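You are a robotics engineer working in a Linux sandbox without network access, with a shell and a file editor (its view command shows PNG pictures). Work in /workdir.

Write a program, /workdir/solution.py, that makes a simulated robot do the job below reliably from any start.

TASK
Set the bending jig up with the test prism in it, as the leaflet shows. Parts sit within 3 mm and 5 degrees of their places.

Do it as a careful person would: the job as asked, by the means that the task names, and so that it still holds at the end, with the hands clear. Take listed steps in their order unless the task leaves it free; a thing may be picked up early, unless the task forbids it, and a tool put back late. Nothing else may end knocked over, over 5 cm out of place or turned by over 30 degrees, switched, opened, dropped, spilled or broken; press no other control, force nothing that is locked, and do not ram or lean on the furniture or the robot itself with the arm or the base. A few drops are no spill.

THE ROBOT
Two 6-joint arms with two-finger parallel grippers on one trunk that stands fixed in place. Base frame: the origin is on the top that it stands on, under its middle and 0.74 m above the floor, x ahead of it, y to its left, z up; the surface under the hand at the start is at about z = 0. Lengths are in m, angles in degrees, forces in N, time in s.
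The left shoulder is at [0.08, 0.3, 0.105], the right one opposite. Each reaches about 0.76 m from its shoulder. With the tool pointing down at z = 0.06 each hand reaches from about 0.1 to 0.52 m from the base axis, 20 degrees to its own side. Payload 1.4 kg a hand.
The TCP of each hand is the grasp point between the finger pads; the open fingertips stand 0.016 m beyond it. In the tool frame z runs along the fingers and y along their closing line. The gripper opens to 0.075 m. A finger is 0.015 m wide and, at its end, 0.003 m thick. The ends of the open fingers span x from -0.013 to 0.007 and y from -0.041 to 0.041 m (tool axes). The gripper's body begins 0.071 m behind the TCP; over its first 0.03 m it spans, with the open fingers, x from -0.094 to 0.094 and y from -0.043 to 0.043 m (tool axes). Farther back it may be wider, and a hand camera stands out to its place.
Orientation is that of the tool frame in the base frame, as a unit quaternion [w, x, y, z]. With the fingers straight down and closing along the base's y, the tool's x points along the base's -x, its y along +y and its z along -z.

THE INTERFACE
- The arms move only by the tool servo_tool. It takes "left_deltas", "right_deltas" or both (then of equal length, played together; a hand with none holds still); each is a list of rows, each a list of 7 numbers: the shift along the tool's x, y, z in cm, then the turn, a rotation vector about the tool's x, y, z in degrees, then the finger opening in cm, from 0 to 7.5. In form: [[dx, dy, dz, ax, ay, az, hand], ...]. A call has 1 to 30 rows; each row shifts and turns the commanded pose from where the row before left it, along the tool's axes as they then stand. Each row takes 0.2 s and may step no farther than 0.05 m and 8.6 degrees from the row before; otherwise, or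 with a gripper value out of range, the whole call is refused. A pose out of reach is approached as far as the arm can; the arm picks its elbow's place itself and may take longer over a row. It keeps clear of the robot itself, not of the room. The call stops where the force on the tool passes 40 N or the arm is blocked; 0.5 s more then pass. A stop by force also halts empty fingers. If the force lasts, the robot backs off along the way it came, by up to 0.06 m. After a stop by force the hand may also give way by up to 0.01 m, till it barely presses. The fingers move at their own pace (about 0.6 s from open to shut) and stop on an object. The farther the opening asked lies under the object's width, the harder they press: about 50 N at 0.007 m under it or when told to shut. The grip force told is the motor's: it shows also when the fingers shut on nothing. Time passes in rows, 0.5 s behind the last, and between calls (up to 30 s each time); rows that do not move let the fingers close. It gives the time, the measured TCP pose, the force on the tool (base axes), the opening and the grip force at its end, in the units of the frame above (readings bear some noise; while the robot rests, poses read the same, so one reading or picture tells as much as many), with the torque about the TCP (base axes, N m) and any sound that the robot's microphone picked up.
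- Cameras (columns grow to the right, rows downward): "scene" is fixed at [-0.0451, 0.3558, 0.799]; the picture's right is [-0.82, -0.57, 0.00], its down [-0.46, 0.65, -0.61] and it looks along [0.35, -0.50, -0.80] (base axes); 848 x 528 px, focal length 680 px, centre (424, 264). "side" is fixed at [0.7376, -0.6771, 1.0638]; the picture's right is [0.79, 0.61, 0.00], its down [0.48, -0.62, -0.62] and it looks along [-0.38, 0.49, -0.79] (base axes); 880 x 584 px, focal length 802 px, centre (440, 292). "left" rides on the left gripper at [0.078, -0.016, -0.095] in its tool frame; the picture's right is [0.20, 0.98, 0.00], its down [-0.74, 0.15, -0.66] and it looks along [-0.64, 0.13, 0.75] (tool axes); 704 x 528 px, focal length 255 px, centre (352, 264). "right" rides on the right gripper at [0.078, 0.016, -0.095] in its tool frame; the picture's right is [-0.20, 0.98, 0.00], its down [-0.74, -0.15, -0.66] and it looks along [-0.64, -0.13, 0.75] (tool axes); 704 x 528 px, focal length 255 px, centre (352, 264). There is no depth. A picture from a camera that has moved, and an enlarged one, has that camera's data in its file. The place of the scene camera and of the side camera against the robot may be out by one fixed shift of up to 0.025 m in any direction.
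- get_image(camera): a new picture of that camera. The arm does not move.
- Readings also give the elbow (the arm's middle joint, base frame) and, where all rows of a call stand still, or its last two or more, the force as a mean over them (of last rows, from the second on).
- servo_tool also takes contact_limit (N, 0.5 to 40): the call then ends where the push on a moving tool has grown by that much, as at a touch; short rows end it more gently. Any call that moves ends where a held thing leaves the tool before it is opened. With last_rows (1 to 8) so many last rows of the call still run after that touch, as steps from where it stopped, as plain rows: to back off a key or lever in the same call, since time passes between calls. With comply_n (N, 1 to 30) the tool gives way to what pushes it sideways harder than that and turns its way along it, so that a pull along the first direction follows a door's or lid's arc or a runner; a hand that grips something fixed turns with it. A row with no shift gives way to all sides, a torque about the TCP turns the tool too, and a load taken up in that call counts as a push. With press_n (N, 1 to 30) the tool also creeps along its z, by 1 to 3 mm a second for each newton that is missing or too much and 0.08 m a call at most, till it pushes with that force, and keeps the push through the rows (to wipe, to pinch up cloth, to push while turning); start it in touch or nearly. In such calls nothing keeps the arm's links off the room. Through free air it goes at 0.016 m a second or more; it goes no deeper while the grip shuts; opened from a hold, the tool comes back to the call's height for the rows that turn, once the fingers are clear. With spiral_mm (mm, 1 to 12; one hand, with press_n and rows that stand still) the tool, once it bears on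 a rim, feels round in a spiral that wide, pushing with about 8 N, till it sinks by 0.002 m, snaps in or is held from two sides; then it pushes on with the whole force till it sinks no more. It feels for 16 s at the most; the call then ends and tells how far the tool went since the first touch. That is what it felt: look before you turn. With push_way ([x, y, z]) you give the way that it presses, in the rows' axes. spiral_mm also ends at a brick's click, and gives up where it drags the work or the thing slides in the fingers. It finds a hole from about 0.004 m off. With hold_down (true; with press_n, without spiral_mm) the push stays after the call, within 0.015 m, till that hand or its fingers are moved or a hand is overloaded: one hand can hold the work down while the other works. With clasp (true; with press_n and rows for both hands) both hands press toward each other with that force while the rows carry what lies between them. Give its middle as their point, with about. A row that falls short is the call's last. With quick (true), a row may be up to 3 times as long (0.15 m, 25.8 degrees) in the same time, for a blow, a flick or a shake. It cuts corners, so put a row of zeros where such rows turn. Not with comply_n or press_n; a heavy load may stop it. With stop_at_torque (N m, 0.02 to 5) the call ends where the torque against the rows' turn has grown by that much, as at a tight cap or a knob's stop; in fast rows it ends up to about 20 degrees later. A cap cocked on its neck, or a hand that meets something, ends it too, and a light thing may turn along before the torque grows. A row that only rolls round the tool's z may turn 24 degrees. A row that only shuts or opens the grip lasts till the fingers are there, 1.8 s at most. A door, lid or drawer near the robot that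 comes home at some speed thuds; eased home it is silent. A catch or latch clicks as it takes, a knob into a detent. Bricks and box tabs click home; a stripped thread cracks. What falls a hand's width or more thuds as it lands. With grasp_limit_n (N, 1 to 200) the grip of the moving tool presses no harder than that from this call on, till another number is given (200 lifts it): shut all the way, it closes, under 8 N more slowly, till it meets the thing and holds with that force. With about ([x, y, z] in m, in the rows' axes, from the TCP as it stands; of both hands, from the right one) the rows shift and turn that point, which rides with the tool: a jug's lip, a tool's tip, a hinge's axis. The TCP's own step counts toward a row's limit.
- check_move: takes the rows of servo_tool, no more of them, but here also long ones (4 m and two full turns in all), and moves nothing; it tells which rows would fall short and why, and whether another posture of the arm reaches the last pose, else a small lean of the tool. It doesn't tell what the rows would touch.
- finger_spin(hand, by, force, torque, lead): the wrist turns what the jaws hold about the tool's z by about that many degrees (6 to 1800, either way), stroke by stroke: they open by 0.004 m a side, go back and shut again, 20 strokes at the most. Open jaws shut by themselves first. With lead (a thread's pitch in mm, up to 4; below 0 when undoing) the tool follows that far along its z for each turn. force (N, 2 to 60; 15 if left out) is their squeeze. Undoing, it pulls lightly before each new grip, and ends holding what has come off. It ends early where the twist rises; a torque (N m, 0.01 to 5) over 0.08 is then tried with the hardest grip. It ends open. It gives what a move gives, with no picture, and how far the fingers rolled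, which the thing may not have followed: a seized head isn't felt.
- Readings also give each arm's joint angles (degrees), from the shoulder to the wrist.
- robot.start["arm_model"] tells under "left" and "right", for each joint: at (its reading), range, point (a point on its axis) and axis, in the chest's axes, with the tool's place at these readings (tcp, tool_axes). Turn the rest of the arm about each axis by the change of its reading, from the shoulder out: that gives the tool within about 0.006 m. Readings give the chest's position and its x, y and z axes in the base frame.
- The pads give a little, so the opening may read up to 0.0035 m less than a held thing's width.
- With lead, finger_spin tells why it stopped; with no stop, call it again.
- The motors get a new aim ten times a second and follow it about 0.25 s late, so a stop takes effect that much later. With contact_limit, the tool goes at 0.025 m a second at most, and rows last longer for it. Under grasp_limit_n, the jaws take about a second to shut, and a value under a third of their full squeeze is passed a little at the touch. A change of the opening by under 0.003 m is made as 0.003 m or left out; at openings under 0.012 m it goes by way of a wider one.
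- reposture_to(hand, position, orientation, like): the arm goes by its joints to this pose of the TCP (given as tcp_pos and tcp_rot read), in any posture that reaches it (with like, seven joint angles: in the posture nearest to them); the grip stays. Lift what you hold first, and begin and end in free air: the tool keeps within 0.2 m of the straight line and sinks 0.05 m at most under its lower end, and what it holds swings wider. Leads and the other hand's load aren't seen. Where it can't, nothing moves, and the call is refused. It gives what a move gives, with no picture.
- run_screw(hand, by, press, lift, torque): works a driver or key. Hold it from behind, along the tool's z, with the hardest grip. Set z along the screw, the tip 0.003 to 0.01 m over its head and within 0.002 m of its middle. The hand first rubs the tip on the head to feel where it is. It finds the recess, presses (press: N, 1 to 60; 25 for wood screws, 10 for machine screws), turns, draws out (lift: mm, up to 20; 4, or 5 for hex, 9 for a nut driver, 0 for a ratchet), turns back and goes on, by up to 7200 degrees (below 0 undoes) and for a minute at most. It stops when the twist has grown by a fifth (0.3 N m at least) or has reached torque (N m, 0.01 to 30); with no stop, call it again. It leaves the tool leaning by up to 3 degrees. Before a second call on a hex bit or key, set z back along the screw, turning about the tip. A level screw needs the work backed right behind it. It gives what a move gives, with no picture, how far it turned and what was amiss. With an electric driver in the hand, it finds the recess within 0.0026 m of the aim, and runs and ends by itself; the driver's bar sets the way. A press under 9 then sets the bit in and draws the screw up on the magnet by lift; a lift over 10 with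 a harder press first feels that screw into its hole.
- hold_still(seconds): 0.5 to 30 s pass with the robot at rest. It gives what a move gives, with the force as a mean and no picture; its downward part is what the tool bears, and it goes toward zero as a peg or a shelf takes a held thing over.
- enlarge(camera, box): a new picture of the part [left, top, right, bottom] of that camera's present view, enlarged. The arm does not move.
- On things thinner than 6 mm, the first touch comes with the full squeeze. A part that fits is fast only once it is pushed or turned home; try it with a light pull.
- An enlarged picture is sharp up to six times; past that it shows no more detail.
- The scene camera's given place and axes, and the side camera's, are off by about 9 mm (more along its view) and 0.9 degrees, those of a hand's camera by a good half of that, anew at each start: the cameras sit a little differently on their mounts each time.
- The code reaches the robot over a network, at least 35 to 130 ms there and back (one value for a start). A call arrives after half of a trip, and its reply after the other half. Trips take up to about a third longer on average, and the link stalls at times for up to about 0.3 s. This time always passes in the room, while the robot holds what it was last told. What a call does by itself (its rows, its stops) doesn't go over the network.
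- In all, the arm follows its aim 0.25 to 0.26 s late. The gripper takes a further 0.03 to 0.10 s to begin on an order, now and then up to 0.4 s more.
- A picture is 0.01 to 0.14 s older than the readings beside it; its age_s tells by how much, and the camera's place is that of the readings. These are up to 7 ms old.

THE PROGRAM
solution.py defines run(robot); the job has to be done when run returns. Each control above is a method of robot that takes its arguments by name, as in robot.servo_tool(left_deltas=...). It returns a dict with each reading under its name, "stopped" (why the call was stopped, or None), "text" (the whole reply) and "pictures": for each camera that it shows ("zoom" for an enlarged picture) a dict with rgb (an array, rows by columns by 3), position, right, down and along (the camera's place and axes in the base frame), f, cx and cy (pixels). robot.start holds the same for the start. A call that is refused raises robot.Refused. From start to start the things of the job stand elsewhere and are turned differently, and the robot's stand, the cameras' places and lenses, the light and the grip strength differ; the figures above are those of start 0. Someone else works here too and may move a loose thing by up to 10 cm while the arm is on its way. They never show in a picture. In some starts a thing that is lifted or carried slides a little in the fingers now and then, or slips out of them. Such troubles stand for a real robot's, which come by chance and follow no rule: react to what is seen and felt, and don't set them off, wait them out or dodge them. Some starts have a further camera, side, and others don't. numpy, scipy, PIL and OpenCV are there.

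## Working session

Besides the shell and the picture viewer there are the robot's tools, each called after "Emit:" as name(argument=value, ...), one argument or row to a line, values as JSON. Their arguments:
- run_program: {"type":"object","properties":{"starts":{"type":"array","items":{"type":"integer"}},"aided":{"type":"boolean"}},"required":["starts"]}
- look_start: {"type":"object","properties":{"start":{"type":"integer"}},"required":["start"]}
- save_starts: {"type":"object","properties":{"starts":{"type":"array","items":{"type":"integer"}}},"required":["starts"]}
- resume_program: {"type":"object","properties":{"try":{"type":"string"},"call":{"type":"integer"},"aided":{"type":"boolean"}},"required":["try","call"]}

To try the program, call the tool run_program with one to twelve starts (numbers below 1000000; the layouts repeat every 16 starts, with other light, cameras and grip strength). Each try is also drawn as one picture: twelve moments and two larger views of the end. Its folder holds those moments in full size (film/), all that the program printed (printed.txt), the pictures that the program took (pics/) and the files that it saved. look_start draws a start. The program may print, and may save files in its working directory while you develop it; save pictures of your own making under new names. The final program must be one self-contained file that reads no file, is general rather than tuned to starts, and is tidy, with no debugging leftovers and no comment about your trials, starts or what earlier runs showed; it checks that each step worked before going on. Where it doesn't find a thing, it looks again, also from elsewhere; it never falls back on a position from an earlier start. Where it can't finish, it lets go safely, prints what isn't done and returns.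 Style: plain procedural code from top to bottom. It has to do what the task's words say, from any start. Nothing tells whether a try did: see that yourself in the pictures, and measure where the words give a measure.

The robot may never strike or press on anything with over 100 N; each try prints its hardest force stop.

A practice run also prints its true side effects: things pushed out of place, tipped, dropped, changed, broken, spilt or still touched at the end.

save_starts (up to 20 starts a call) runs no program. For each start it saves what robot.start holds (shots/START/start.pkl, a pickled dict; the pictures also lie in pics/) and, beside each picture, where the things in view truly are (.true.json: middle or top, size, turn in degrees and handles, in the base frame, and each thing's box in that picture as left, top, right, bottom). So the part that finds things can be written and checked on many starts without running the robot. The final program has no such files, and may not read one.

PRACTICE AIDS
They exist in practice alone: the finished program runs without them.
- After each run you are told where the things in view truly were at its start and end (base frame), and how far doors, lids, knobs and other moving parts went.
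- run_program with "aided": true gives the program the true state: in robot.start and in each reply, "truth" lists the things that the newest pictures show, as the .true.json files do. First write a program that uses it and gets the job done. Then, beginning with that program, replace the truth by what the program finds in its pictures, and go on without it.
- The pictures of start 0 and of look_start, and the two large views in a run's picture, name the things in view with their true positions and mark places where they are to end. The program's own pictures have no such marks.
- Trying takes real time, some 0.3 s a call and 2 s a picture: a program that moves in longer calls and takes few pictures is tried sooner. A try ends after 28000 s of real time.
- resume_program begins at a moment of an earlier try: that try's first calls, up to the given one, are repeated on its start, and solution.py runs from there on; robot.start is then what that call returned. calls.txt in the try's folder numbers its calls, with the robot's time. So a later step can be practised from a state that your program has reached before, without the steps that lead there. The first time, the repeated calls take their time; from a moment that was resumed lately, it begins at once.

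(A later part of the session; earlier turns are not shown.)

```bash
cd /workdir && grep -E "swing r|fingers right" runs/009_start0/printed.txt | awk '{n=substr($1,2)+0} n>=198 && n<=300' | sed 's/ F \[[^]]*\]//' | cut -c1-120 | head -40; grep -E "swing l|fingers left|shift l" runs/009_start3/printed.txt | awk '{n=substr($1,2)+0} n>=80 && n<=190' | sed 's/ F \[[^]]*\]//' | cut -c1-120
```

```text
[198 426s]   fingers right 0 31.7 50.0
[201 437s]   swing r z=167 err [-3.8 -1.9 -9.7] 1.9 w=31.7 sag [ 0.1 -1.5  0.7 -2.1  0.7  0.1]
[206 446s]   swing r z=238 err [-1.   3.9 -4. ] 0.5 w=31.7 sag [-0.5 -0.9 -0.3 -2.   0.1 -0.3]
[212 466s]   swing r z=87 err [ 4.9 -8.   0.4] 2.4 w=31.7 sag [-0.4 -0.8 -0.1 -0.7 -1.2 -0.7]
[218 478s]   fingers right 43 42.7 0.1
[223 495s]   swing r z=77 err [2.  2.7 3.9] 2.3 w=55.6 sag [-0.1 -0.3  0.8 -0.4 -0.  -0.3]
[225 498s]   swing r z=66 err [-0.7  1.8  0.2] 0.2 w=55.6 sag [-0.3 -0.2  0.6 -0.4 -0.  -0.3]
[226 500s]   swing r z=66 err [-0.2  0.8 -0.2] 0.1 w=55.6 sag [-0.4 -0.1  0.6 -0.4  0.  -0.3]
[229 504s]   fingers right 0 31.7 50.0
[231 510s]   swing r z=89 err [-0.5  0.3  2. ] 0.2 w=31.7 sag [-0.5 -0.9  0.3 -0.5  0.1 -0.4]
[237 522s]   fingers right 43 42.7 0.0
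[240 529s]   swing r z=77 err [1.6 0.6 2.6] 0.5 w=55.6 sag [-0.5 -0.5  1.1 -0.7  0.1 -0.4]
[242 531s]   swing r z=66 err [ 0.4 -0.   1.8] 0.3 w=55.6 sag [-0.5 -0.3  1.2 -0.7  0.3 -0.3]
[245 535s]   fingers right 0 31.9 50.1
[247 541s]   swing r z=89 err [-0.2  0.1  1.2] 0.2 w=31.9 sag [-0.6 -1.2  0.8 -0.7 -0.1 -0.3]
[253 553s]   fingers right 43 42.8 0.1
[256 560s]   swing r z=77 err [ 1.  -0.2  1.9] 0.8 w=55.8 sag [-0.5 -0.6  1.1 -0.4  0.1 -0.3]
[258 562s]   swing r z=66 err [-0.5 -1.3  0.3] 0.2 w=55.8 sag [-0.2 -0.6  1.2 -0.6  0.2 -0.2]
[259 565s]   swing r z=66 err [-0.7  0.4  0.5] 0.3 w=55.8 sag [-0.4 -0.5  1.1 -0.6  0.  -0.5]
[263 570s]   fingers right 0 31.7 50.0
[265 576s]   swing r z=89 err [0.6 1.3 1.2] 0.4 w=31.7 sag [-0.6 -1.4  1.1 -0.8  0.  -0.6]
[271 588s]   fingers right 43 42.7 0.0
[274 595s]   swing r z=76 err [-0.2 -1.3  4. ] 0.8 w=55.6 sag [-0.4 -0.8  1.6 -0.8  0.3 -0.2]
[276 598s]   swing r z=66 err [ 0.1 -0.7  0.9] 0.2 w=55.6 sag [-0.3 -0.7  1.7 -0.9  0.4 -0.2]
[279 601s]   fingers right 0 31.7 49.9
[281 608s]   swing r z=89 err [-0.5 -0.2  0.6] 0.3 w=31.7 sag [-0.4 -1.6  1.3 -1.1  0.1 -0.2]
[287 619s]   fingers right 43 42.7 0.1
[290 627s]   swing r z=77 err [0.  0.7 2.2] 0.7 w=55.6 sag [-0.5 -0.7  1.5 -0.8  0.1 -0.4]
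[292 629s]   swing r z=66 err [-0.4  0.1  0.1] 0.3 w=55.6 sag [-0.4 -0.8  1.6 -0.9  0.3 -0.4]
[296 634s]   fingers right 0 31.7 50.1
[298 640s]   swing r z=89 err [-0.2  0.4  3. ] 0.3 w=31.7 sag [-0.6 -1.7  1.6 -1.2  0.1 -0.5]
[83 185s]   swing l z=78 err [ 0.8 -0.1  1.4] 0.4 w=63.9 sag [ 0.1 -0.2  0.1 -0.1  0.1  0.2]
[85 187s]   swing l z=68 err [ 0.1  0.2 -0.1] 0.3 w=63.9 sag [-0.  -0.4  0.2 -0.2 -0.1  0.1]
[86 189s]   shift l z=27 err [0.  0.6 0.8] 0.3 w=63.9 sag [-0.  -0.4  0.2 -0.2 -0.1  0.1]
[88 190s]   shift l z=27 err [-0.1  0.6  0.7] 0.3 w=63.9 sag [-0.  -0.4  0.2 -0.2 -0.1  0.1]
[89 192s]   fingers left 0 39.800000000000004 50.0
[90 194s]   shift l z=59 err [-4.9  0.5 -7.7] 1.5 w=39.8 sag [-0.  -0.4  0.2 -0.2 -0.1  0.1]
[92 202s]   swing l z=99 err [-3.2  0.3 -3.3] 0.7 w=39.8 sag [ 0.1 -0.9 -1.5  0.5  0.2  0.2]
[94 205s]   swing l z=84 err [-0.5 -0.2 -0.3] 0.4 w=39.8 sag [ 0.2 -1.2 -1.1  0.1  0.1  0. ]
[95 207s]   swing l z=84 err [-0.3  0.1 -3.3] 0.5 w=39.8 sag [ 0.1 -1.5 -1.3  0.2 -0.2 -0.1]
[96 209s]   swing l z=84 err [1.6 0.1 1.1] 0.4 w=39.8 sag [ 0.1 -1.7 -0.7 -0.2  0.1  0. ]
[97 211s]   swing l z=84 err [-0.7  1.4 -1.4] 0.2 w=39.8 sag [ 0.  -1.5 -1.4  0.2  0.1  0.2]
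[98 213s]   swing l z=84 err [-0.1 -0.4  1.1] 0.3 w=39.8 sag [-0.  -1.6 -1.  -0.1 -0.1  0. ]
[100 216s]   swing l z=84 err [-0.5 -0.7  1.5] 0.3 w=39.8 sag [ 0.1 -1.4 -1.  -0.1  0.   0. ]
[101 218s]   swing l z=84 err [-1.1  0.7  0.6] 0.2 w=39.8 sag [ 0.2 -1.  -1.5  0.1  0.1  0.1]
[102 220s]   swing l z=84 err [ 1.5 -0.6 -1.8] 0.3 w=39.8 sag [ 0.1 -1.5 -1.1  0.  -0.1 -0. ]
[103 222s]   swing l z=84 err [0.5 0.2 0.5] 0.0 w=39.8 sag [-0.  -1.6 -0.9 -0.1 -0.1 -0.1]
[105 225s]   shift l z=64 err [ 0.8 -1.   3.5] 0.4 w=39.8 sag [-0.  -1.6 -0.9 -0.1 -0.1 -0.1]
[106 226s]   shift l z=61 err [ 0.7 -1.3  5.9] 0.5 w=39.8 sag [-0.  -1.6 -0.9 -0.1 -0.1 -0.1]
[108 227s]   fingers left 52 51.7 0.1
[109 229s]   shift l z=104 err [ 2.1 -3.4  9.9] 1.8 w=51.7 sag [-0.  -1.6 -0.9 -0.1 -0.1 -0.1]
[112 240s]   swing l z=240 err [-1.5 -1.3  3. ] 1.0 w=51.7 sag [ 0.1 -0.4  0.1 -0.1  0.  -0. ]
[171 355s]   swing l z=77 err [0.4 0.  4.5] 0.6 w=55.8 sag [ 0.1  0.1  0.2 -0.3 -0.  -0. ]
[173 357s]   swing l z=67 err [ 0.1  1.7 -0.6] 0.3 w=55.8 sag [-0.  -0.   0.2 -0.2  0.1  0.1]
[174 359s]   swing l z=67 err [-0.7  0.4 -0.8] 0.2 w=55.8 sag [-0.   0.1 -0.1 -0.1  0.2  0.1]
[175 361s]   shift l z=31 err [0.3 0.6 1.5] 0.3 w=55.8 sag [-0.   0.1 -0.1 -0.1  0.2  0.1]
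[177 362s]   shift l z=29 err [0.2 0.6 0.8] 0.2 w=55.8 sag [-0.   0.1 -0.1 -0.1  0.2  0.1]
[178 364s]   fingers left 0 32.0 50.4
[179 367s]   shift l z=90 err [ -1.8   0.1 -12.2] 1.7 w=32.0 sag [-0.   0.1 -0.1 -0.1  0.2  0.1]
[180 371s]   swing l z=90 err [-1.   1.   1.8] 0.3 w=32.0 sag [-0.2 -0.8 -0.5 -0.1  0.1 -0. ]
[181 373s]   shift l z=70 err [0.8 0.2 0.8] 0.3 w=32.0 sag [-0.2 -0.8 -0.5 -0.1  0.1 -0. ]
[182 375s]   shift l z=50 err [0.2 0.4 1.3] 0.3 w=32.0 sag [-0.2 -0.8 -0.5 -0.1  0.1 -0. ]
[183 377s]   shift l z=30 err [-0.3  0.5  2.2] 0.3 w=32.0 sag [-0.2 -0.8 -0.5 -0.1  0.1 -0. ]
[184 378s]   shift l z=22 err [0.4 0.3 7.2] 0.4 w=32.0 sag [-0.2 -0.8 -0.5 -0.1  0.1 -0. ]
[185 380s]   shift l z=17 err [ 0.2 -0.2 11.3] 0.5 w=32.0 sag [-0.2 -0.8 -0.5 -0.1  0.1 -0. ]
[186 381s]   fingers left 43 42.8 0.0
[187 383s]   shift l z=57 err [ 3.5 -1.1  3.8] 0.7 w=42.8 sag [-0.2 -0.8 -0.5 -0.1  0.1 -0. ]
[190 392s]   swing l z=240 err [ 0.2 -2.4  1.3] 0.4 w=42.8 sag [ 0.1 -0.3  0.1 -0.3  0.1  0.2]
```

```bash
cd /workdir && wc -l src/*.py && cat src/1_geometry.py src/2_models.py
```

```text
  139 src/1_geometry.py
  231 src/2_models.py
  225 src/3_fit.py
  110 src/4_belief.py
  113 src/5_arm.py
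  198 src/6_look.py
  229 src/7_plan.py
  300 src/8_job.py
 1545 total
"""Sets the bending jig up as its leaflet shows: rollers, prism, columns, crosshead, pressure pad.

Every part is found by fitting a model of its edges to the pictures. The hand cameras measure the
held part and its seat in the same picture, so the errors of the soft arms drop out.
"""
from functools import lru_cache
from itertools import product

import cv2
import numpy as np
from scipy.spatial import ConvexHull
from scipy.spatial.transform import Rotation

MM = 0.001
DEG = np.pi / 180
HANDS = ("left", "right")
UP = np.array([0.0, 0.0, 1.0])


# ---------------------------------------------------------------- frames

def turn(vector):
    return cv2.Rodrigues(np.array(vector, float))[0]


def turn_vector(R):
    return Rotation.from_matrix(R).as_rotvec()


def about(axis, angle):
    """Rotation about the x, y or z axis (0, 1, 2), in radians."""
    i, j = (axis + 1) % 3, (axis + 2) % 3
    R = np.eye(3)
    R[i, i] = R[j, j] = np.cos(angle)
    R[j, i] = np.sin(angle)
    R[i, j] = -R[j, i]
    return R


def frame(position=(0, 0, 0), R=None):
    T = np.eye(4)
    T[:3, 3] = position
    if R is not None:
        T[:3, :3] = R
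    return T


def shifted(x, y, z):
    """A shift given in mm."""
    return frame((x * MM, y * MM, z * MM))


def spun(axis, degrees):
    return frame(R=about(axis, degrees * DEG))


def inverse(T):
    return frame(-T[:3, :3].T @ T[:3, 3], T[:3, :3].T)


def moved(T, points):
    return np.asarray(points) @ T[:3, :3].T + T[:3, 3]


def raised(T, height):
    return frame((0, 0, height)) @ T


def blend(A, B, share):
    R = A[:3, :3] @ turn(share * turn_vector(A[:3, :3].T @ B[:3, :3]))
    return frame(A[:3, 3] + share * (B[:3, 3] - A[:3, 3]), R)


def gap(A, B):
    """Distance and angle between two poses."""
    return np.linalg.norm(A[:3, 3] - B[:3, 3]), np.arccos(np.clip(((A[:3, :3] * B[:3, :3]).sum() - 1) / 2, -1, 1))


def twist(A, B, pivot):
    """The shift of a pivot and the turn that lead from pose A to pose B, along A's axes."""
    step = inverse(A) @ B
    return np.concatenate([moved(step, pivot) - pivot, turn_vector(step[:3, :3])])


def twisted(A, change, pivot):
    return A @ frame(pivot + change[:3], turn(change[3:])) @ frame(-pivot)


def unit(v):
    return v / max(np.linalg.norm(v), 1e-12)


def swing(a, b):
    """The least rotation that takes direction a to direction b."""
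    axis = np.cross(a, b)
    return turn(unit(axis) * np.arctan2(np.linalg.norm(axis), a @ b))


# ---------------------------------------------------------------- arm kinematics
# Joints, alike for both arms: pan, shoulder, elbow, wrist pitch, wrist yaw, roll.

UPPER_ARM, FOREARM, WRIST_LINK, ELBOW_BEND = 0.264, 0.2522, 0.074, 13.76 * DEG
WRIST_TO_TCP = np.array([0.044, 0.0, 0.1663])
ROOT = {"left": np.array([0.06, 0.3, 0.105]), "right": np.array([0.06, -0.3, 0.105])}
LOWEST = np.array([-140, -80, 20, -86, -85, -116]) * DEG
HIGHEST = np.array([140, 112, 168, 86.5, 85, 116]) * DEG
DOWN = np.diag([-1.0, 1.0, -1.0])


def tool_pose(hand, q):
    pan = about(2, q[0])
    slope = q[1] + q[2] - ELBOW_BEND
    out = 0.02 + UPPER_ARM * np.sin(q[1]) + FOREARM * np.sin(slope)
    up = UPPER_ARM * np.cos(q[1]) + FOREARM * np.cos(slope)
    link = pan @ about(1, q[1] + q[2] + q[3])
    R = link @ about(0, q[4]) @ about(2, q[5])
    return frame(ROOT[hand] + pan @ [out, 0, up] + link[:, 2] * WRIST_LINK + R @ WRIST_TO_TCP, R)


def joints_for(hand, T):
    """Joint angles for a tool pose; out of reach, the elbow's angle falls below its range."""
    w = T[:3, 3] - T[:3, :3] @ WRIST_TO_TCP - ROOT[hand]
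    pan = np.arctan2(w[1], w[0])
    M = about(2, -pan) @ T[:3, :3]
    pitch = np.arctan2(M[0, 2], M[2, 2]) % (2 * np.pi)
    out = np.hypot(w[0], w[1]) - 0.02 - WRIST_LINK * np.sin(pitch)
    up = w[2] - WRIST_LINK * np.cos(pitch)
    cosine = (out ** 2 + up ** 2 - UPPER_ARM ** 2 - FOREARM ** 2) / (2 * UPPER_ARM * FOREARM)
    bend = np.arccos(min(max(cosine, -1), 1))
    shoulder = np.arctan2(out, up) - np.arctan2(FOREARM * np.sin(bend), UPPER_ARM + FOREARM * np.cos(bend))
    elbow = bend + ELBOW_BEND
    return np.array([pan, shoulder, elbow, pitch - shoulder - elbow,
                     -np.arctan2(M[1, 2], np.hypot(M[0, 2], M[2, 2])), np.arctan2(M[1, 0], M[1, 1])])


def joint_room(q):
    return min((q - LOWEST).min(), (HIGHEST - q).min())


# ---------------------------------------------------------------- models (measures in mm)
# A model has edges and coloured spots to be matched with pictures, and convex solids that hide
# things and are in the way.

# Lightness and blueness against the table's, each with its tolerance.
COLOURS = {"table": (-0.05, 0.2, 0.0, 0.07), "slate": (-0.45, 0.22, 0.22, 0.09), "grey": (-0.45, 0.22, 0.11, 0.08),
           "stone": (0.12, 0.16, -0.03, 0.06), "blue": (-0.35, 0.35, 0.85, 0.3), "brass": (-0.35, 0.4, -0.45, 0.22),
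           "print": (-0.65, 0.3, 0.25, 0.2), "steel": (-0.25, 0.45, 0.06, 0.1)}


def convex(points):
    points = np.asarray(points, float)
    middle = (points.min(0) + points.max(0)) / 2
    return {"planes": np.unique(ConvexHull(points).equations.round(6), axis=0), "middle": middle,
            "radius": np.linalg.norm(points - middle, axis=1).max(), "corners": points}


def empty_model():
    return {"lines": [], "rings": [], "flanks": [], "solids": [], "spots": [], "colours": []}


def rectangle(x0, x1, y0, y1, z):
    return [(x0, y0, z), (x1, y0, z), (x1, y1, z), (x0, y1, z)]


def circle(count):
    angles = np.arange(count) * 2 * np.pi / count
    return np.stack([np.cos(angles), np.sin(angles), 0 * angles], 1)


def add_loft(model, loops, faint=()):
    """A solid through some loops of corners; the faint loops give no edges."""
    loops = [np.array(loop, float) * MM for loop in loops]
    for k, loop in enumerate(loops):
        if k not in faint:
            model["lines"] += zip(loop, np.roll(loop, 1, axis=0))
    for lower, upper in zip(loops, loops[1:]):
        model["lines"] += zip(lower, upper)
    model["solids"].append(convex(np.vstack(loops)))


def add_box(model, x0, x1, y0, y1, z0, z1, faint=()):
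    add_loft(model, [rectangle(x0, x1, y0, y1, z0), rectangle(x0, x1, y0, y1, z1)], faint)


def add_turned(model, x, y, profile, bore=None, faint=()):
    """A round solid from (radius, height) pairs, with the mouth of a bore in its top."""
    profile = np.array(profile, float) * MM
    foot = np.array([x, y, 0]) * MM
    model["rings"] += [(foot + z * UP, r) for k, (r, z) in enumerate(profile) if k not in faint]
    if bore:
        model["rings"].append((foot + profile[-1, 1] * UP, bore * MM))
    model["flanks"] += [(foot, lower, upper) for lower, upper in zip(profile, profile[1:])]
    model["solids"].append(convex(np.vstack([foot + z * UP + r * circle(16) for r, z in profile])))


def add_hull(model, points):
    """A solid that gives no edges."""
    model["solids"].append(convex(np.array(points, float) * MM))


def add_spots(model, colour, points):
    for point in points:
        model["spots"].append(np.array(point, float) * MM)
        model["colours"].append(list(COLOURS).index(colour))


def along(a, b, step):
    """Points along a line, and its direction at each."""
    count = int(np.linalg.norm(b - a) / step + 0.45)
    return a + np.outer((np.arange(count) + 0.5) / max(count, 1), b - a), np.tile(unit(b - a), (count, 1))


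def probes(solid, step):
    """A solid's corners, and points along its edges."""
    hull = ConvexHull(solid["corners"])
    points = [hull.points[hull.vertices]]
    for face, (corners, neighbours) in enumerate(zip(hull.simplices, hull.neighbors)):
        for k, other in enumerate(neighbours):
            if other > face and hull.equations[face, :3] @ hull.equations[other, :3] < 0.999:
                points.append(along(*hull.points[np.delete(corners, k)], step)[0])
    return np.vstack(points)


def finished(model, step, probe_step=8):
    pieces = [(np.zeros((0, 3)),) * 2] + [along(a, b, step * MM) for a, b in model["lines"]]
    for centre, radius in model["rings"]:
        spokes = circle(int(9 * radius / (step * MM)))
        pieces.append((centre + radius * spokes, np.cross(UP, spokes)))
    solids = model["solids"]
    corners = np.vstack([solid["corners"] for solid in solids])
    model.update(points=np.vstack([p for p, _ in pieces]), tangents=np.vstack([t for _, t in pieces]),
                 spots=np.array(model["spots"]), colours=np.array(model["colours"]), step=step * MM,
                 corners=corners[ConvexHull(corners).vertices], low=corners.min(0), high=corners.max(0),
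                 middle=(corners.min(0) + corners.max(0)) / 2, radius=np.linalg.norm(np.ptp(corners, axis=0)) / 2,
                 probes=np.vstack([probes(solid, probe_step * MM) for solid in solids]),
                 planes=np.vstack([solid["planes"] for solid in solids]),
                 first_planes=np.cumsum([0] + [len(solid["planes"]) for solid in solids[:-1]]))
    return model


def base_model():
    model = empty_model()
    add_box(model, -99.5, 99.5, -79.5, 79.5, 2.5, 17.5)
    for s in (1, -1):
        add_turned(model, 0, 58 * s, [(13.95, 18), (13.95, 40)], bore=8.7)
        add_spots(model, "brass", 11.5 * circle(6) + (0, 58 * s, 40))
        add_turned(model, 86.5 * s, 0, [(5, 18), (5, 48.5), (1.5, 52)], faint=[0])
        x = 50 * s
        add_box(model, x - 3.9, x + 3.9, -33, 33, 18, 29.8, faint=[0])
        for t in (1, -1):
            add_loft(model, [rectangle(x - 14, x + 14, t * inner, t * 39, z)
                             for inner, z in ((33, 18), (33, 44.5), (35.5, 48))], faint=[1])
            for k in (1, -1):
                add_loft(model, [rectangle(x + k * side, x + k * 14, t * inner, t * 33, z)
                                 for side, inner, z in ((5.5, 21.5, 18), (5.5, 21.5, 44.5), (8, 24.5, 48))], faint=[1])
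    add_spots(model, "slate", product((-88, -55, 55, 88), (-68, 68), [18]))
    add_spots(model, "slate", product((-88, 88), (-35, 35), [18]))
    return finished(model, 2)


def board_model():
    model = empty_model()
    add_box(model, -104.6, 104.6, -59.7, 59.7, 0.3, 7.6)
    for s in (1, -1):
        add_turned(model, -60, 35 * s, [(12.95, 8), (12.95, 32)], bore=8.5)
        for x in (20, 75):
            for k in (1, -1):
                add_box(model, x + 6 * k, x + 8.9 * k, 23.1 * s, 28.9 * s, 8, 21.8)
    for x in (20, 75):
        add_hull(model, rectangle(x - 4, x + 4, -30, 30, 8) + rectangle(x - 4, x + 4, -30, 30, 16))
    add_spots(model, "grey", product((-95, -20, 47, 95), (-50, 0, 50), [8]))
    add_spots(model, "table", [*product((-70, 0, 70), (-78, 78), [0]), (-123, 0, 0), (123, 0, 0)])
    return finished(model, 2)


def rod_model(radius, length, chamfer):
    model = empty_model()
    half = length / 2
    add_turned(model, 0, 0, [(radius - chamfer, -half), (radius, chamfer - half),
                             (radius, half - chamfer), (radius - chamfer, half)])
    add_spots(model, "steel", [(0, 0, k * half / 4) for k in range(-3, 4)])
    return finished(model, 1.2, 15)


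def prism_model():
    model = empty_model()
    add_box(model, -80, 80, -19.8, 19.8, -19.8, 19.8)
    add_spots(model, "stone", product((-70, -35, 0, 35, 70), (-10, 10), [20]))
    return finished(model, 2)


def crosshead_model():
    model = empty_model()
    add_box(model, -45.7, 45.7, -15.5, 15.5, 16, 31.8)
    add_turned(model, 0, 0, [(14.5, 32), (14.5, 39)], bore=11.1)
    for s in (1, -1):
        add_turned(model, 58 * s, 0, [(15.45, 0.1), (15.45, 32)], bore=7.25)
        add_box(model, 34.2 * s, 41.9 * s, -15.6, 15.6, 0, 16, faint=[1])
    add_spots(model, "blue", [*product((-42, -28, 28, 42), (-9, 9), [30]), (-69, 0, 30), (69, 0, 30)])
    return finished(model, 1.5)


def pad_model():
    model = empty_model()
    add_turned(model, 0, 0, [(17, 8.5), (17, 19.5), (14.5, 22)])
    add_turned(model, 0, 0, [(8, 0), (9.2, 1.5), (9.2, 8.5)], faint=[1, 2])
    add_spots(model, "grey", 9 * circle(8) + (0, 0, 20))
    add_spots(model, "table", 36 * circle(8) + (0, 0, 12))
    return finished(model, 1)


def leaflet_model():
    model = empty_model()
    face = frame((0, -96.5, 4), about(0, 60 * DEG))
    add_loft(model, [moved(face, rectangle(-210, 210, 0, 300, z)) for z in (-4, 0)], faint=[0])
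    add_loft(model, [moved(face, rectangle(107, 198, 27, 100, z)) for z in (-1, 0.1)], faint=[0])
    add_hull(model, rectangle(-210, 210, -90, 96, 0) + rectangle(-150, 150, 0, 40, 150))
    dark = [(118, 38), (185, 38), (118, 88), (185, 88), (-170, 183), (-130, 180), (25, 55), (75, 50)]
    blank = [(20, 282), (90, 282), (170, 282), (-150, 148), (-50, 146), (50, 120), (-130, 225), (50, 18)]
    add_spots(model, "print", moved(face, [(u, v, 0.2) for u, v in dark]))
    add_spots(model, "stone", moved(face, [(u, v, 0.2) for u, v in blank]))
    return finished(model, 4, 20)


def stand_model():
    """The mast and the arms' feet."""
    model = empty_model()
    for x, y, radius, height in ((0, 0, 60, 110), (0, 0, 35, 500), (60, 300, 55, 170), (60, -300, 55, 170)):
        add_hull(model, np.vstack([radius * circle(10) + (x, y, z) for z in (0, height)]))
    return finished(model, 4, 25)


def add_fingers(model, opening):
    for s in (1, -1):
        front, back, outer, heel, knee = [(np.array(line) + [0, opening / 2, 0]) * [1, s, 1] for line in (
            [(7.1, 0.05, 15.5), (7.25, 0.05, 1.7), (7.2, 3.35, -52)],
            [(-3.8, 0.05, 15.5), (-16.3, 0.05, 1.7), (-31.5, 1.1, -15), (-46.7, 2.1, -32), (-55, 2.7, -41.5)],
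            [(6.9, 2.8, 15.9), (7.1, 7.65, -11.7), (7, 23.7, -50)],
            [(7, 29, -62), (7, 4, -62), (7, 29, -72), (7, 4, -72), (-80, 4, -70), (-80, 25, -70)],
            [(7.2, 0.9, -11.7), (-28.5, 0.9, -11.7), (-28.5, 6, -11.7)])]
        for line in (front, back, outer, np.array([front[0], back[0]]), np.array([front[0], outer[0]])):
            model["lines"] += zip(line * MM, line[1:] * MM)
        add_hull(model, np.vstack([front[:2], back[:2], outer[:2], knee, back[0] + [0, 2.7 * s, 0]]))
        add_hull(model, np.vstack([knee, outer[1:], front[2], back[2:], heel]))


@lru_cache(64)
def finger_model(opening):
    """What a hand's camera sees of that hand, in the tool frame."""
    model = empty_model()
    add_fingers(model, opening)
    add_hull(model, rectangle(-90, -2, -50, 50, -68) + rectangle(-90, -2, -50, 50, -150))
    return finished(model, 1, 50)


@lru_cache(64)
def hand_model(opening):
    """The room that fingers, body, camera and wrist take up, in the tool frame."""
    model = empty_model()
    add_fingers(model, opening)
    add_hull(model, rectangle(-94, 94, -45, 45, -71) + rectangle(-94, 98, -50, 50, -125))
    add_hull(model, np.vstack([95 * circle(8) + (-44, 0, z) for z in (-125, -215)]))
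    return finished(model, 20, 10)


MODELS = {"base": base_model(), "board": board_model(), "roller": rod_model(5, 64, 0.8),
          "column": rod_model(7, 110, 2.1), "prism": prism_model(), "crosshead": crosshead_model(),
          "pad": pad_model(), "leaflet": leaflet_model(), "stand": stand_model()}
```

```bash
cd /workdir && cat src/3_fit.py src/4_belief.py
```

```text
# ---------------------------------------------------------------- fitting models to pictures
# Poses in this section are in the camera's frame; screens are (model, pose) pairs that may hide things.

def pixels(picture, points):
    depth = np.maximum(points[..., 2], 1e-4)
    return np.stack([picture["cx"] + picture["f"] * points[..., 0] / depth,
                     picture["cy"] + picture["f"] * points[..., 1] / depth], -1)


def tones(picture, blur):
    if blur not in picture:
        picture[blur] = cv2.GaussianBlur(np.log(picture["rgb"].astype(np.float32) + 25), (0, 0), blur)
    return picture[blur]


def outline(model, eye):
    """Points and tangents of the fixed edges, and of the round parts' contours as seen from the eye."""
    pieces = [(model["points"], model["tangents"])]
    for foot, (r0, z0), (r1, z1) in model["flanks"]:
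        e = eye - foot
        cosine = (r0 + (r1 - r0) / (z1 - z0) * (e[2] - z0)) / max(np.hypot(e[0], e[1]), 1e-9)
        if abs(cosine) < 1:
            for s in (1, -1):
                spoke = about(2, np.arctan2(e[1], e[0]) + s * np.arccos(cosine))[:, 0]
                pieces.append(along(foot + r0 * spoke + z0 * UP, foot + r1 * spoke + z1 * UP, model["step"]))
    return np.vstack([p for p, _ in pieces]), np.vstack([t for _, t in pieces])


def hidden(model, eye, points, grow):
    """Which points lie behind or inside the model's solids, grown by so much."""
    covered = np.zeros(len(points), bool)
    rays = points - eye
    lengths = (rays * rays).sum(1)
    for solid in model["solids"]:
        towards = solid["middle"] - eye
        reach = rays @ towards
        share = np.clip(reach / lengths, 0, 1)
        near = ~covered & (towards @ towards - share * (2 * reach - share * lengths) < (solid["radius"] + abs(grow)) ** 2)
        if near.any():
            normals, offsets = solid["planes"][:, :3], solid["planes"][:, 3] - grow
            a, b = normals @ eye + offsets, points[near] @ normals.T + offsets
            cut = a / np.where(np.abs(a - b) < 1e-12, 1e-12, a - b)
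            enter = np.where(a > 0, np.where(b > 0, 2, cut), 0).max(1)
            covered[near] = enter < np.where((a <= 0) & (b > 0), cut, 1).min(1)
    return covered


def in_view(picture, points, screens):
    """Which points the picture shows."""
    spots = pixels(picture, points)
    rows, columns = picture["rgb"].shape[:2]
    shown = (points[:, 2] > 0.03) & (spots > 3).all(1) & (spots < [columns - 3, rows - 3]).all(1)
    for model, pose in screens:
        back = inverse(pose)
        shown[shown] = ~hidden(model, back[:3, 3], moved(back, points[shown]), 0.4 * MM)
    return shown


def own_edges(picture, model, pose, most=None):
    """The edge points that the model doesn't hide itself, and the edge's normal in the picture at each."""
    eye = inverse(pose)[:3, 3]
    points, tangents = outline(model, eye)
    if most and len(points) > most:
        some = np.linspace(0, len(points) - 1, most).astype(int)
        points, tangents = points[some], tangents[some]
    shown = ~hidden(model, eye, points, -0.2 * MM)
    points, tangents = points[shown], tangents[shown]
    seen = moved(pose, points)
    runs = (pixels(picture, moved(pose, points + 1e-4 * tangents)) - pixels(picture, seen)) / 1e-4
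    lengths = np.linalg.norm(runs, axis=1)
    keep = (seen[:, 2] > 0.01) & (lengths * seen[:, 2] > 0.2 * picture["f"])
    return points[keep], runs[keep, ::-1] * [-1, 1] / lengths[keep, None]


def visible_edges(picture, model, pose, screens):
    points, normals = own_edges(picture, model, pose)
    shown = in_view(picture, moved(pose, points), screens)
    return points[shown], normals[shown], shown.sum() / max(len(shown), 1)


def edges_across(picture, spots, normals, reach):
    """Offsets and strengths (0 to 1) of the strongest steps in colour along each normal."""
    blur = 0.8 if reach <= 8 else 1.3 if reach <= 20 else 2.2
    step = 0.7 * blur
    offsets = np.arange(-int(reach / step) - 3, int(reach / step) + 4) * step
    profile = 0
    for side in (-2 * blur, 0, 2 * blur):
        at = (spots + side * normals[:, ::-1] * [1, -1])[:, None] + normals[:, None] * offsets[None, :, None]
        at = (at - 0.5).astype(np.float32)
        profile = profile + cv2.remap(tones(picture, blur), at[..., 0], at[..., 1], cv2.INTER_LINEAR,
                                      borderMode=cv2.BORDER_REPLICATE) / 3
    slope = np.linalg.norm(profile[:, 2:] - profile[:, :-2], axis=2)
    a, b, c = slope[:, :-2], slope[:, 1:-1], slope[:, 2:]
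    peaks = np.where((b > a) & (b >= c), b, 0)
    places = offsets[2:-2] + 0.5 * step * (a - c) / np.minimum(a - 2 * b + c, -1e-6)
    best = np.argsort(-peaks, axis=1)[:, :4]
    peaks = np.take_along_axis(peaks, best, 1)
    return np.where(peaks > 0, np.take_along_axis(places, best, 1), 0), peaks ** 2 / (peaks ** 2 + 0.06 ** 2)


def fit(picture, model, expected, doubt, screens, start, spreads):
    """Moves the model from a start pose till its edges lie on those of the picture.

    `doubt` is the covariance of the expected pose, as a twist about the model's middle; `spreads` are
    the search widths in mm. Gives the pose and its covariance, the share of the edges that are in
    view, and as a score the share of these that was found.
    """
    pivot, pose, stiffness = model["middle"], start, np.linalg.inv(doubt)
    for spread in spreads:
        points, normals, share = visible_edges(picture, model, pose, screens)
        if len(points) < 12:
            return {"pose": start, "doubt": doubt, "share": 0.0, "score": 0.0}
        spots = pixels(picture, moved(pose, points))
        scale = MM * picture["f"] / np.median(moved(pose, points)[:, 2])
        width = max(spread * scale, 0.7)
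        offsets, strengths = edges_across(picture, spots, normals, 2.5 * width + 1)
        for narrowing in (1, 1, 1, 0.7, 0.7):
            seen = moved(pose, points)
            misses = offsets - ((pixels(picture, seen) - spots) * normals).sum(1)[:, None]
            likely = strengths * np.exp(-0.5 * (misses / (narrowing * width)) ** 2)
            weights = likely.sum(1) / (likely.sum(1) + 0.25) * np.sqrt(likely.max(1)) / (8 * width ** 2)
            across = np.column_stack([normals, -(normals * seen[:, :2]).sum(1) / seen[:, 2]])
            across = across * picture["f"] / seen[:, 2:] @ pose[:3, :3]
            rows = np.hstack([across, np.cross(points - pivot, across)])
            firmness = stiffness + (rows.T * weights) @ rows
            pull = (rows.T * weights) @ ((likely * misses).sum(1) / (likely.sum(1) + 1e-9))
            pose = twisted(pose, np.linalg.solve(firmness, pull - stiffness @ twist(expected, pose, pivot)), pivot)
    found = (strengths * np.exp(-0.5 * (misses / max(0.5 * scale, 1.0)) ** 2)).max(1)
    return {"pose": pose, "doubt": np.linalg.inv(firmness), "share": share, "score": found.mean()}


# ---------------------------------------------------------------- searching pictures

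EDGE_WAYS = 8


def table_grid(picture, camera, screens, step):
    """For a grid of pixels: where their rays meet the table, and whether a screen is in between."""
    rows, columns = picture["rgb"].shape[:2]
    u, v = np.meshgrid(np.arange(step / 2, columns, step), np.arange(step / 2, rows, step))
    rays = np.stack([(u - picture["cx"]) / picture["f"], (v - picture["cy"]) / picture["f"], 1 + 0 * u], -1)
    ends = (rays * (camera[2, 3] / np.maximum(-rays @ camera[2, :3], 0.05))[..., None]).reshape(-1, 3)
    return moved(camera, ends).reshape(rays.shape), in_view(picture, ends, screens).reshape(u.shape)


def colour_maps(picture, camera, screens):
    """How well each pixel matches each of COLOURS."""
    if "colours" not in picture:
        places, shown = table_grid(picture, camera, screens, 8)
        shown &= (np.abs(places[..., 0] - 0.35) < 0.35) & (np.abs(places[..., 1]) < 0.55)
        samples = tones(picture, 0.8)[4::8, 4::8][:shown.shape[0], :shown.shape[1]]
        samples = samples[shown] if shown.sum() > 20 else samples.reshape(-1, 3)
        samples = samples[samples.sum(1) >= np.percentile(samples.sum(1), 55)]
        tint = tones(picture, 0.8) - np.median(samples, 0)
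        light, blue = tint.mean(2), tint[..., 2] - tint[..., 0]
        picture["colours"] = np.array([np.exp(-0.5 * (((light - l) / dl) ** 2 + ((blue - b) / db) ** 2))
                                       for l, dl, b, db in COLOURS.values()])
    return picture["colours"]


def colour_match(picture, model, pose, screens):
    """How well the picture's colours agree with the model's spots; colour_maps must have been made."""
    seen = moved(pose, model["spots"])
    shown = in_view(picture, seen, screens)
    columns, rows = pixels(picture, seen[shown]).astype(int).T
    return (picture["colours"][model["colours"][shown], rows, columns].sum() + 0.4) / (shown.sum() + 1)


def answer_maps(picture, camera, screens, shrink):
    """Shrunken maps, side by side, of the edges in each direction and of each colour."""
    def small(image):
        return cv2.resize(image, None, fx=1 / shrink, fy=1 / shrink, interpolation=cv2.INTER_AREA)

    image = small(tones(picture, 0.8))
    gx, gy = cv2.Sobel(image, -1, 1, 0) / 4, cv2.Sobel(image, -1, 0, 1) / 4
    power = (gx * gx + gy * gy).sum(2)
    way = np.arctan2(2 * (gx * gy).sum(2), (gx * gx - gy * gy).sum(2)) / 2
    edges = np.array([power / (power + 0.15 ** 2) * np.cos(way - k * np.pi / EDGE_WAYS) ** 6 for k in range(EDGE_WAYS)])
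    edges = np.array([cv2.GaussianBlur(cv2.dilate(e, np.ones((3, 3))), (0, 0), 0.9) for e in edges.astype(np.float32)])
    edges = 1.5 * (edges - 0.6 * edges.mean(0))
    maps = np.concatenate([edges, [small(c) for c in colour_maps(picture, camera, screens)]])
    shown = cv2.resize(table_grid(picture, camera, screens, 8)[1].astype(np.float32), image.shape[1::-1])
    return np.hstack(maps * shown + 0.2 * (1 - shown)), image.shape[1]


def search(picture, camera, screens, model, rests, centre, reach, step):
    """The most promising poses, in the world, of a model that is shifted about from any of the rests.

    The rests are poses at the origin; the model is tried every `step` within `reach` (x, y) of `centre`.
    """
    back, maps, found = inverse(camera), {}, []
    size = min(0.45 * np.linalg.norm(camera[:3, 3] - centre), 60 * step)
    counts = np.ceil(2 * np.array(reach) / size).astype(int)
    halves = np.array(reach) / counts
    shifts = np.array(list(product(*[np.linspace(-h, h, int(2 * h / step) + 2) for h in halves], [0])))
    offsets = (shifts @ back[:3, :3].T).astype(np.float32)
    for i, j in product(*map(range, counts)):
        tile = centre + np.append(halves * (2 * np.array([i, j]) + 1) - reach, 0)
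        if not in_view(picture, moved(back, tile + shifts[::7]), []).any():
            continue
        shrink = 1.4 ** max(0, round(np.log(0.45 * step * picture["f"] / max(moved(back, tile)[2], 0.08)) / np.log(1.4)))
        if shrink not in maps:
            maps[shrink] = answer_maps(picture, camera, screens, shrink)
        answers, width = maps[shrink]
        for rest in rests:
            pose = back @ frame(tile) @ rest
            points, normals = own_edges(picture, model, pose, 220)
            if len(points) < 12:
                continue
            ways = np.round(np.arctan2(normals[:, 1], normals[:, 0]) / np.pi * EDGE_WAYS) % EDGE_WAYS
            channels = np.concatenate([ways, EDGE_WAYS + model["colours"]]).astype(np.float32)
            seen = moved(pose, np.vstack([points, model["spots"]])).astype(np.float32)
            zoom = np.float32(picture["f"] / shrink) / np.maximum(seen[:, 2:] + offsets[:, 2], 0.02)
            u = np.clip((seen[:, :1] + offsets[:, 0]) * zoom + np.float32(picture["cx"] / shrink - 0.5), 0, width - 1)
            v = (seen[:, 1:2] + offsets[:, 1]) * zoom + np.float32(picture["cy"] / shrink - 0.5)
            values = cv2.remap(answers, u + channels[:, None] * width, v, cv2.INTER_NEAREST, borderMode=cv2.BORDER_REPLICATE)
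            scores = values[:len(points)].mean(0) * (0.25 + values[len(points):].mean(0))
            found.append((scores.max(), frame(tile + shifts[scores.argmax()]) @ rest))
    best = []
    for _, pose in sorted(found, key=lambda entry: -entry[0]):
        if len(best) < 4 and all(gap(pose, other)[0] > 3 * step or gap(pose, other)[1] > 20 * DEG for other in best):
            best.append(pose)
    return best


# ---------------------------------------------------------------- what is known
# One Kalman filter holds the errors of both arms and of the fixed cameras, and the places of all
# things on the table. Other things ride on the board, on the base or in a hand.

ORDER = ("roller 1", "roller 2", "prism", "column 1", "column 2", "crosshead", "pad")
FIXED_CAMERAS = ("scene", "side")
# An arm's errors: lasting and passing joint offsets, then the shift and the tilt of its foot.
ARM_DOUBT = np.array([1, 1, 1, 2.2, 1.6, 2.2, *[0.2] * 6, 0.6, 0.3, 0.2, 0.7, 1.1]) * DEG
CAMERA_DOUBT = np.array([15 * MM] * 3 + [0.7 * DEG] * 3)
PLACE_DOUBT = np.array([40 * MM, 40 * MM, 20 * DEG])
MODEL_DOUBT = np.diag(np.array([0.3 * MM] * 3 + [0.2 * DEG] * 3) ** 2)
DOUBTS = {**dict.fromkeys(HANDS, ARM_DOUBT), **dict.fromkeys(FIXED_CAMERAS, CAMERA_DOUBT),
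          **dict.fromkeys(("base", "board", "leaflet") + ORDER, PLACE_DOUBT)}
SLOTS = dict(zip(DOUBTS, np.split(np.arange(sum(map(len, DOUBTS.values()))), np.cumsum([*map(len, DOUBTS.values())]))))

rig = {}
arms = {}
belief = {}
things = {}


class Mishap(Exception):
    """A step that did not work."""


def kind(name):
    return name.split()[0]


def model_of(name):
    return MODELS[kind(name)]


def arm_errors(hand, state):
    errors = (belief["mean"] if state is None else state)[SLOTS[hand]]
    foot = frame(ROOT[hand] + errors[12:15], turn([errors[15], errors[16], 0])) @ frame(-ROOT[hand])
    return errors[:6] + errors[6:12], foot


def true_tool(hand, joints=None, state=None):
    offsets, foot = arm_errors(hand, state)
    return foot @ tool_pose(hand, (arms[hand]["joints"] if joints is None else joints) + offsets)


def joints_to(hand, pose):
    offsets, foot = arm_errors(hand, None)
    return joints_for(hand, inverse(foot) @ pose) - offsets


def camera_pose(picture, state=None):
    camera = picture["camera"]
    if camera in HANDS:
        return true_tool(camera, picture["joints"], state) @ arms[camera]["mount"]
    return twisted(picture["given"], (belief["mean"] if state is None else state)[SLOTS[camera]], np.zeros(3))


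def pose_of(name, state=None):
    on, local = things[name]["on"], things[name]["local"]
    if on == "table":
        x, y, yaw = (belief["mean"] if state is None else state)[SLOTS[name]]
        return frame((x, y, 0), about(2, yaw)) @ local
    return (true_tool(on, state=state) if on in HANDS else pose_of(on, state)) @ local


def fade(slot, spread, kept=0.0):
    """Lets the filter forget all but a share of what it knows of some of its figures."""
    belief["mean"][slot] *= kept
    belief["doubt"][slot, :] *= kept
    belief["doubt"][:, slot] *= kept
    belief["doubt"][slot, slot] += (1 - kept ** 2) * spread ** 2


def put_on_table(name, pose, doubt=PLACE_DOUBT):
    things[name] = {"on": "table", "local": frame((0, 0, pose[2, 3]), pose[:3, :3])}
    fade(SLOTS[name], doubt)
    belief["mean"][SLOTS[name][:2]] = pose[:2, 3]


def expectation(name, picture, state):
    """The pose of a thing on the table in a camera's frame, its slopes by the filter's figures, and its doubt."""
    def seen(figures):
        return inverse(camera_pose(picture, figures)) @ pose_of(name, figures)

    expected = seen(state)
    slopes = np.zeros((6, len(state)))
    for k in (*SLOTS[picture["camera"]], *SLOTS[name]):
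        slopes[:, k] = twist(expected, seen(state + 1e-5 * (np.arange(len(state)) == k)), model_of(name)["middle"]) / 1e-5
    return expected, slopes, slopes @ belief["doubt"] @ slopes.T + MODEL_DOUBT


def learn(name, picture, result):
    """Takes the fit of a thing on the table into the filter."""
    state = belief["mean"]
    for _ in range(3):
        expected, slopes, doubt = expectation(name, picture, state)
        gain = belief["doubt"] @ slopes.T @ np.linalg.inv(doubt)
        news = twist(expected, result["pose"], model_of(name)["middle"]) + slopes @ (state - belief["mean"])
        state = belief["mean"] + gain @ news
    left = np.eye(len(state)) - gain @ slopes
    belief.update(mean=state, doubt=left @ belief["doubt"] @ left.T + gain @ (MODEL_DOUBT + result["doubt"]) @ gain.T)


def obstacles(but=()):
    return [(MODELS["stand"], np.eye(4))] + [(model_of(name), pose_of(name)) for name in things if name not in but]


def held_by(hand):
    return [name for name in things if things[name]["on"] == hand]
```

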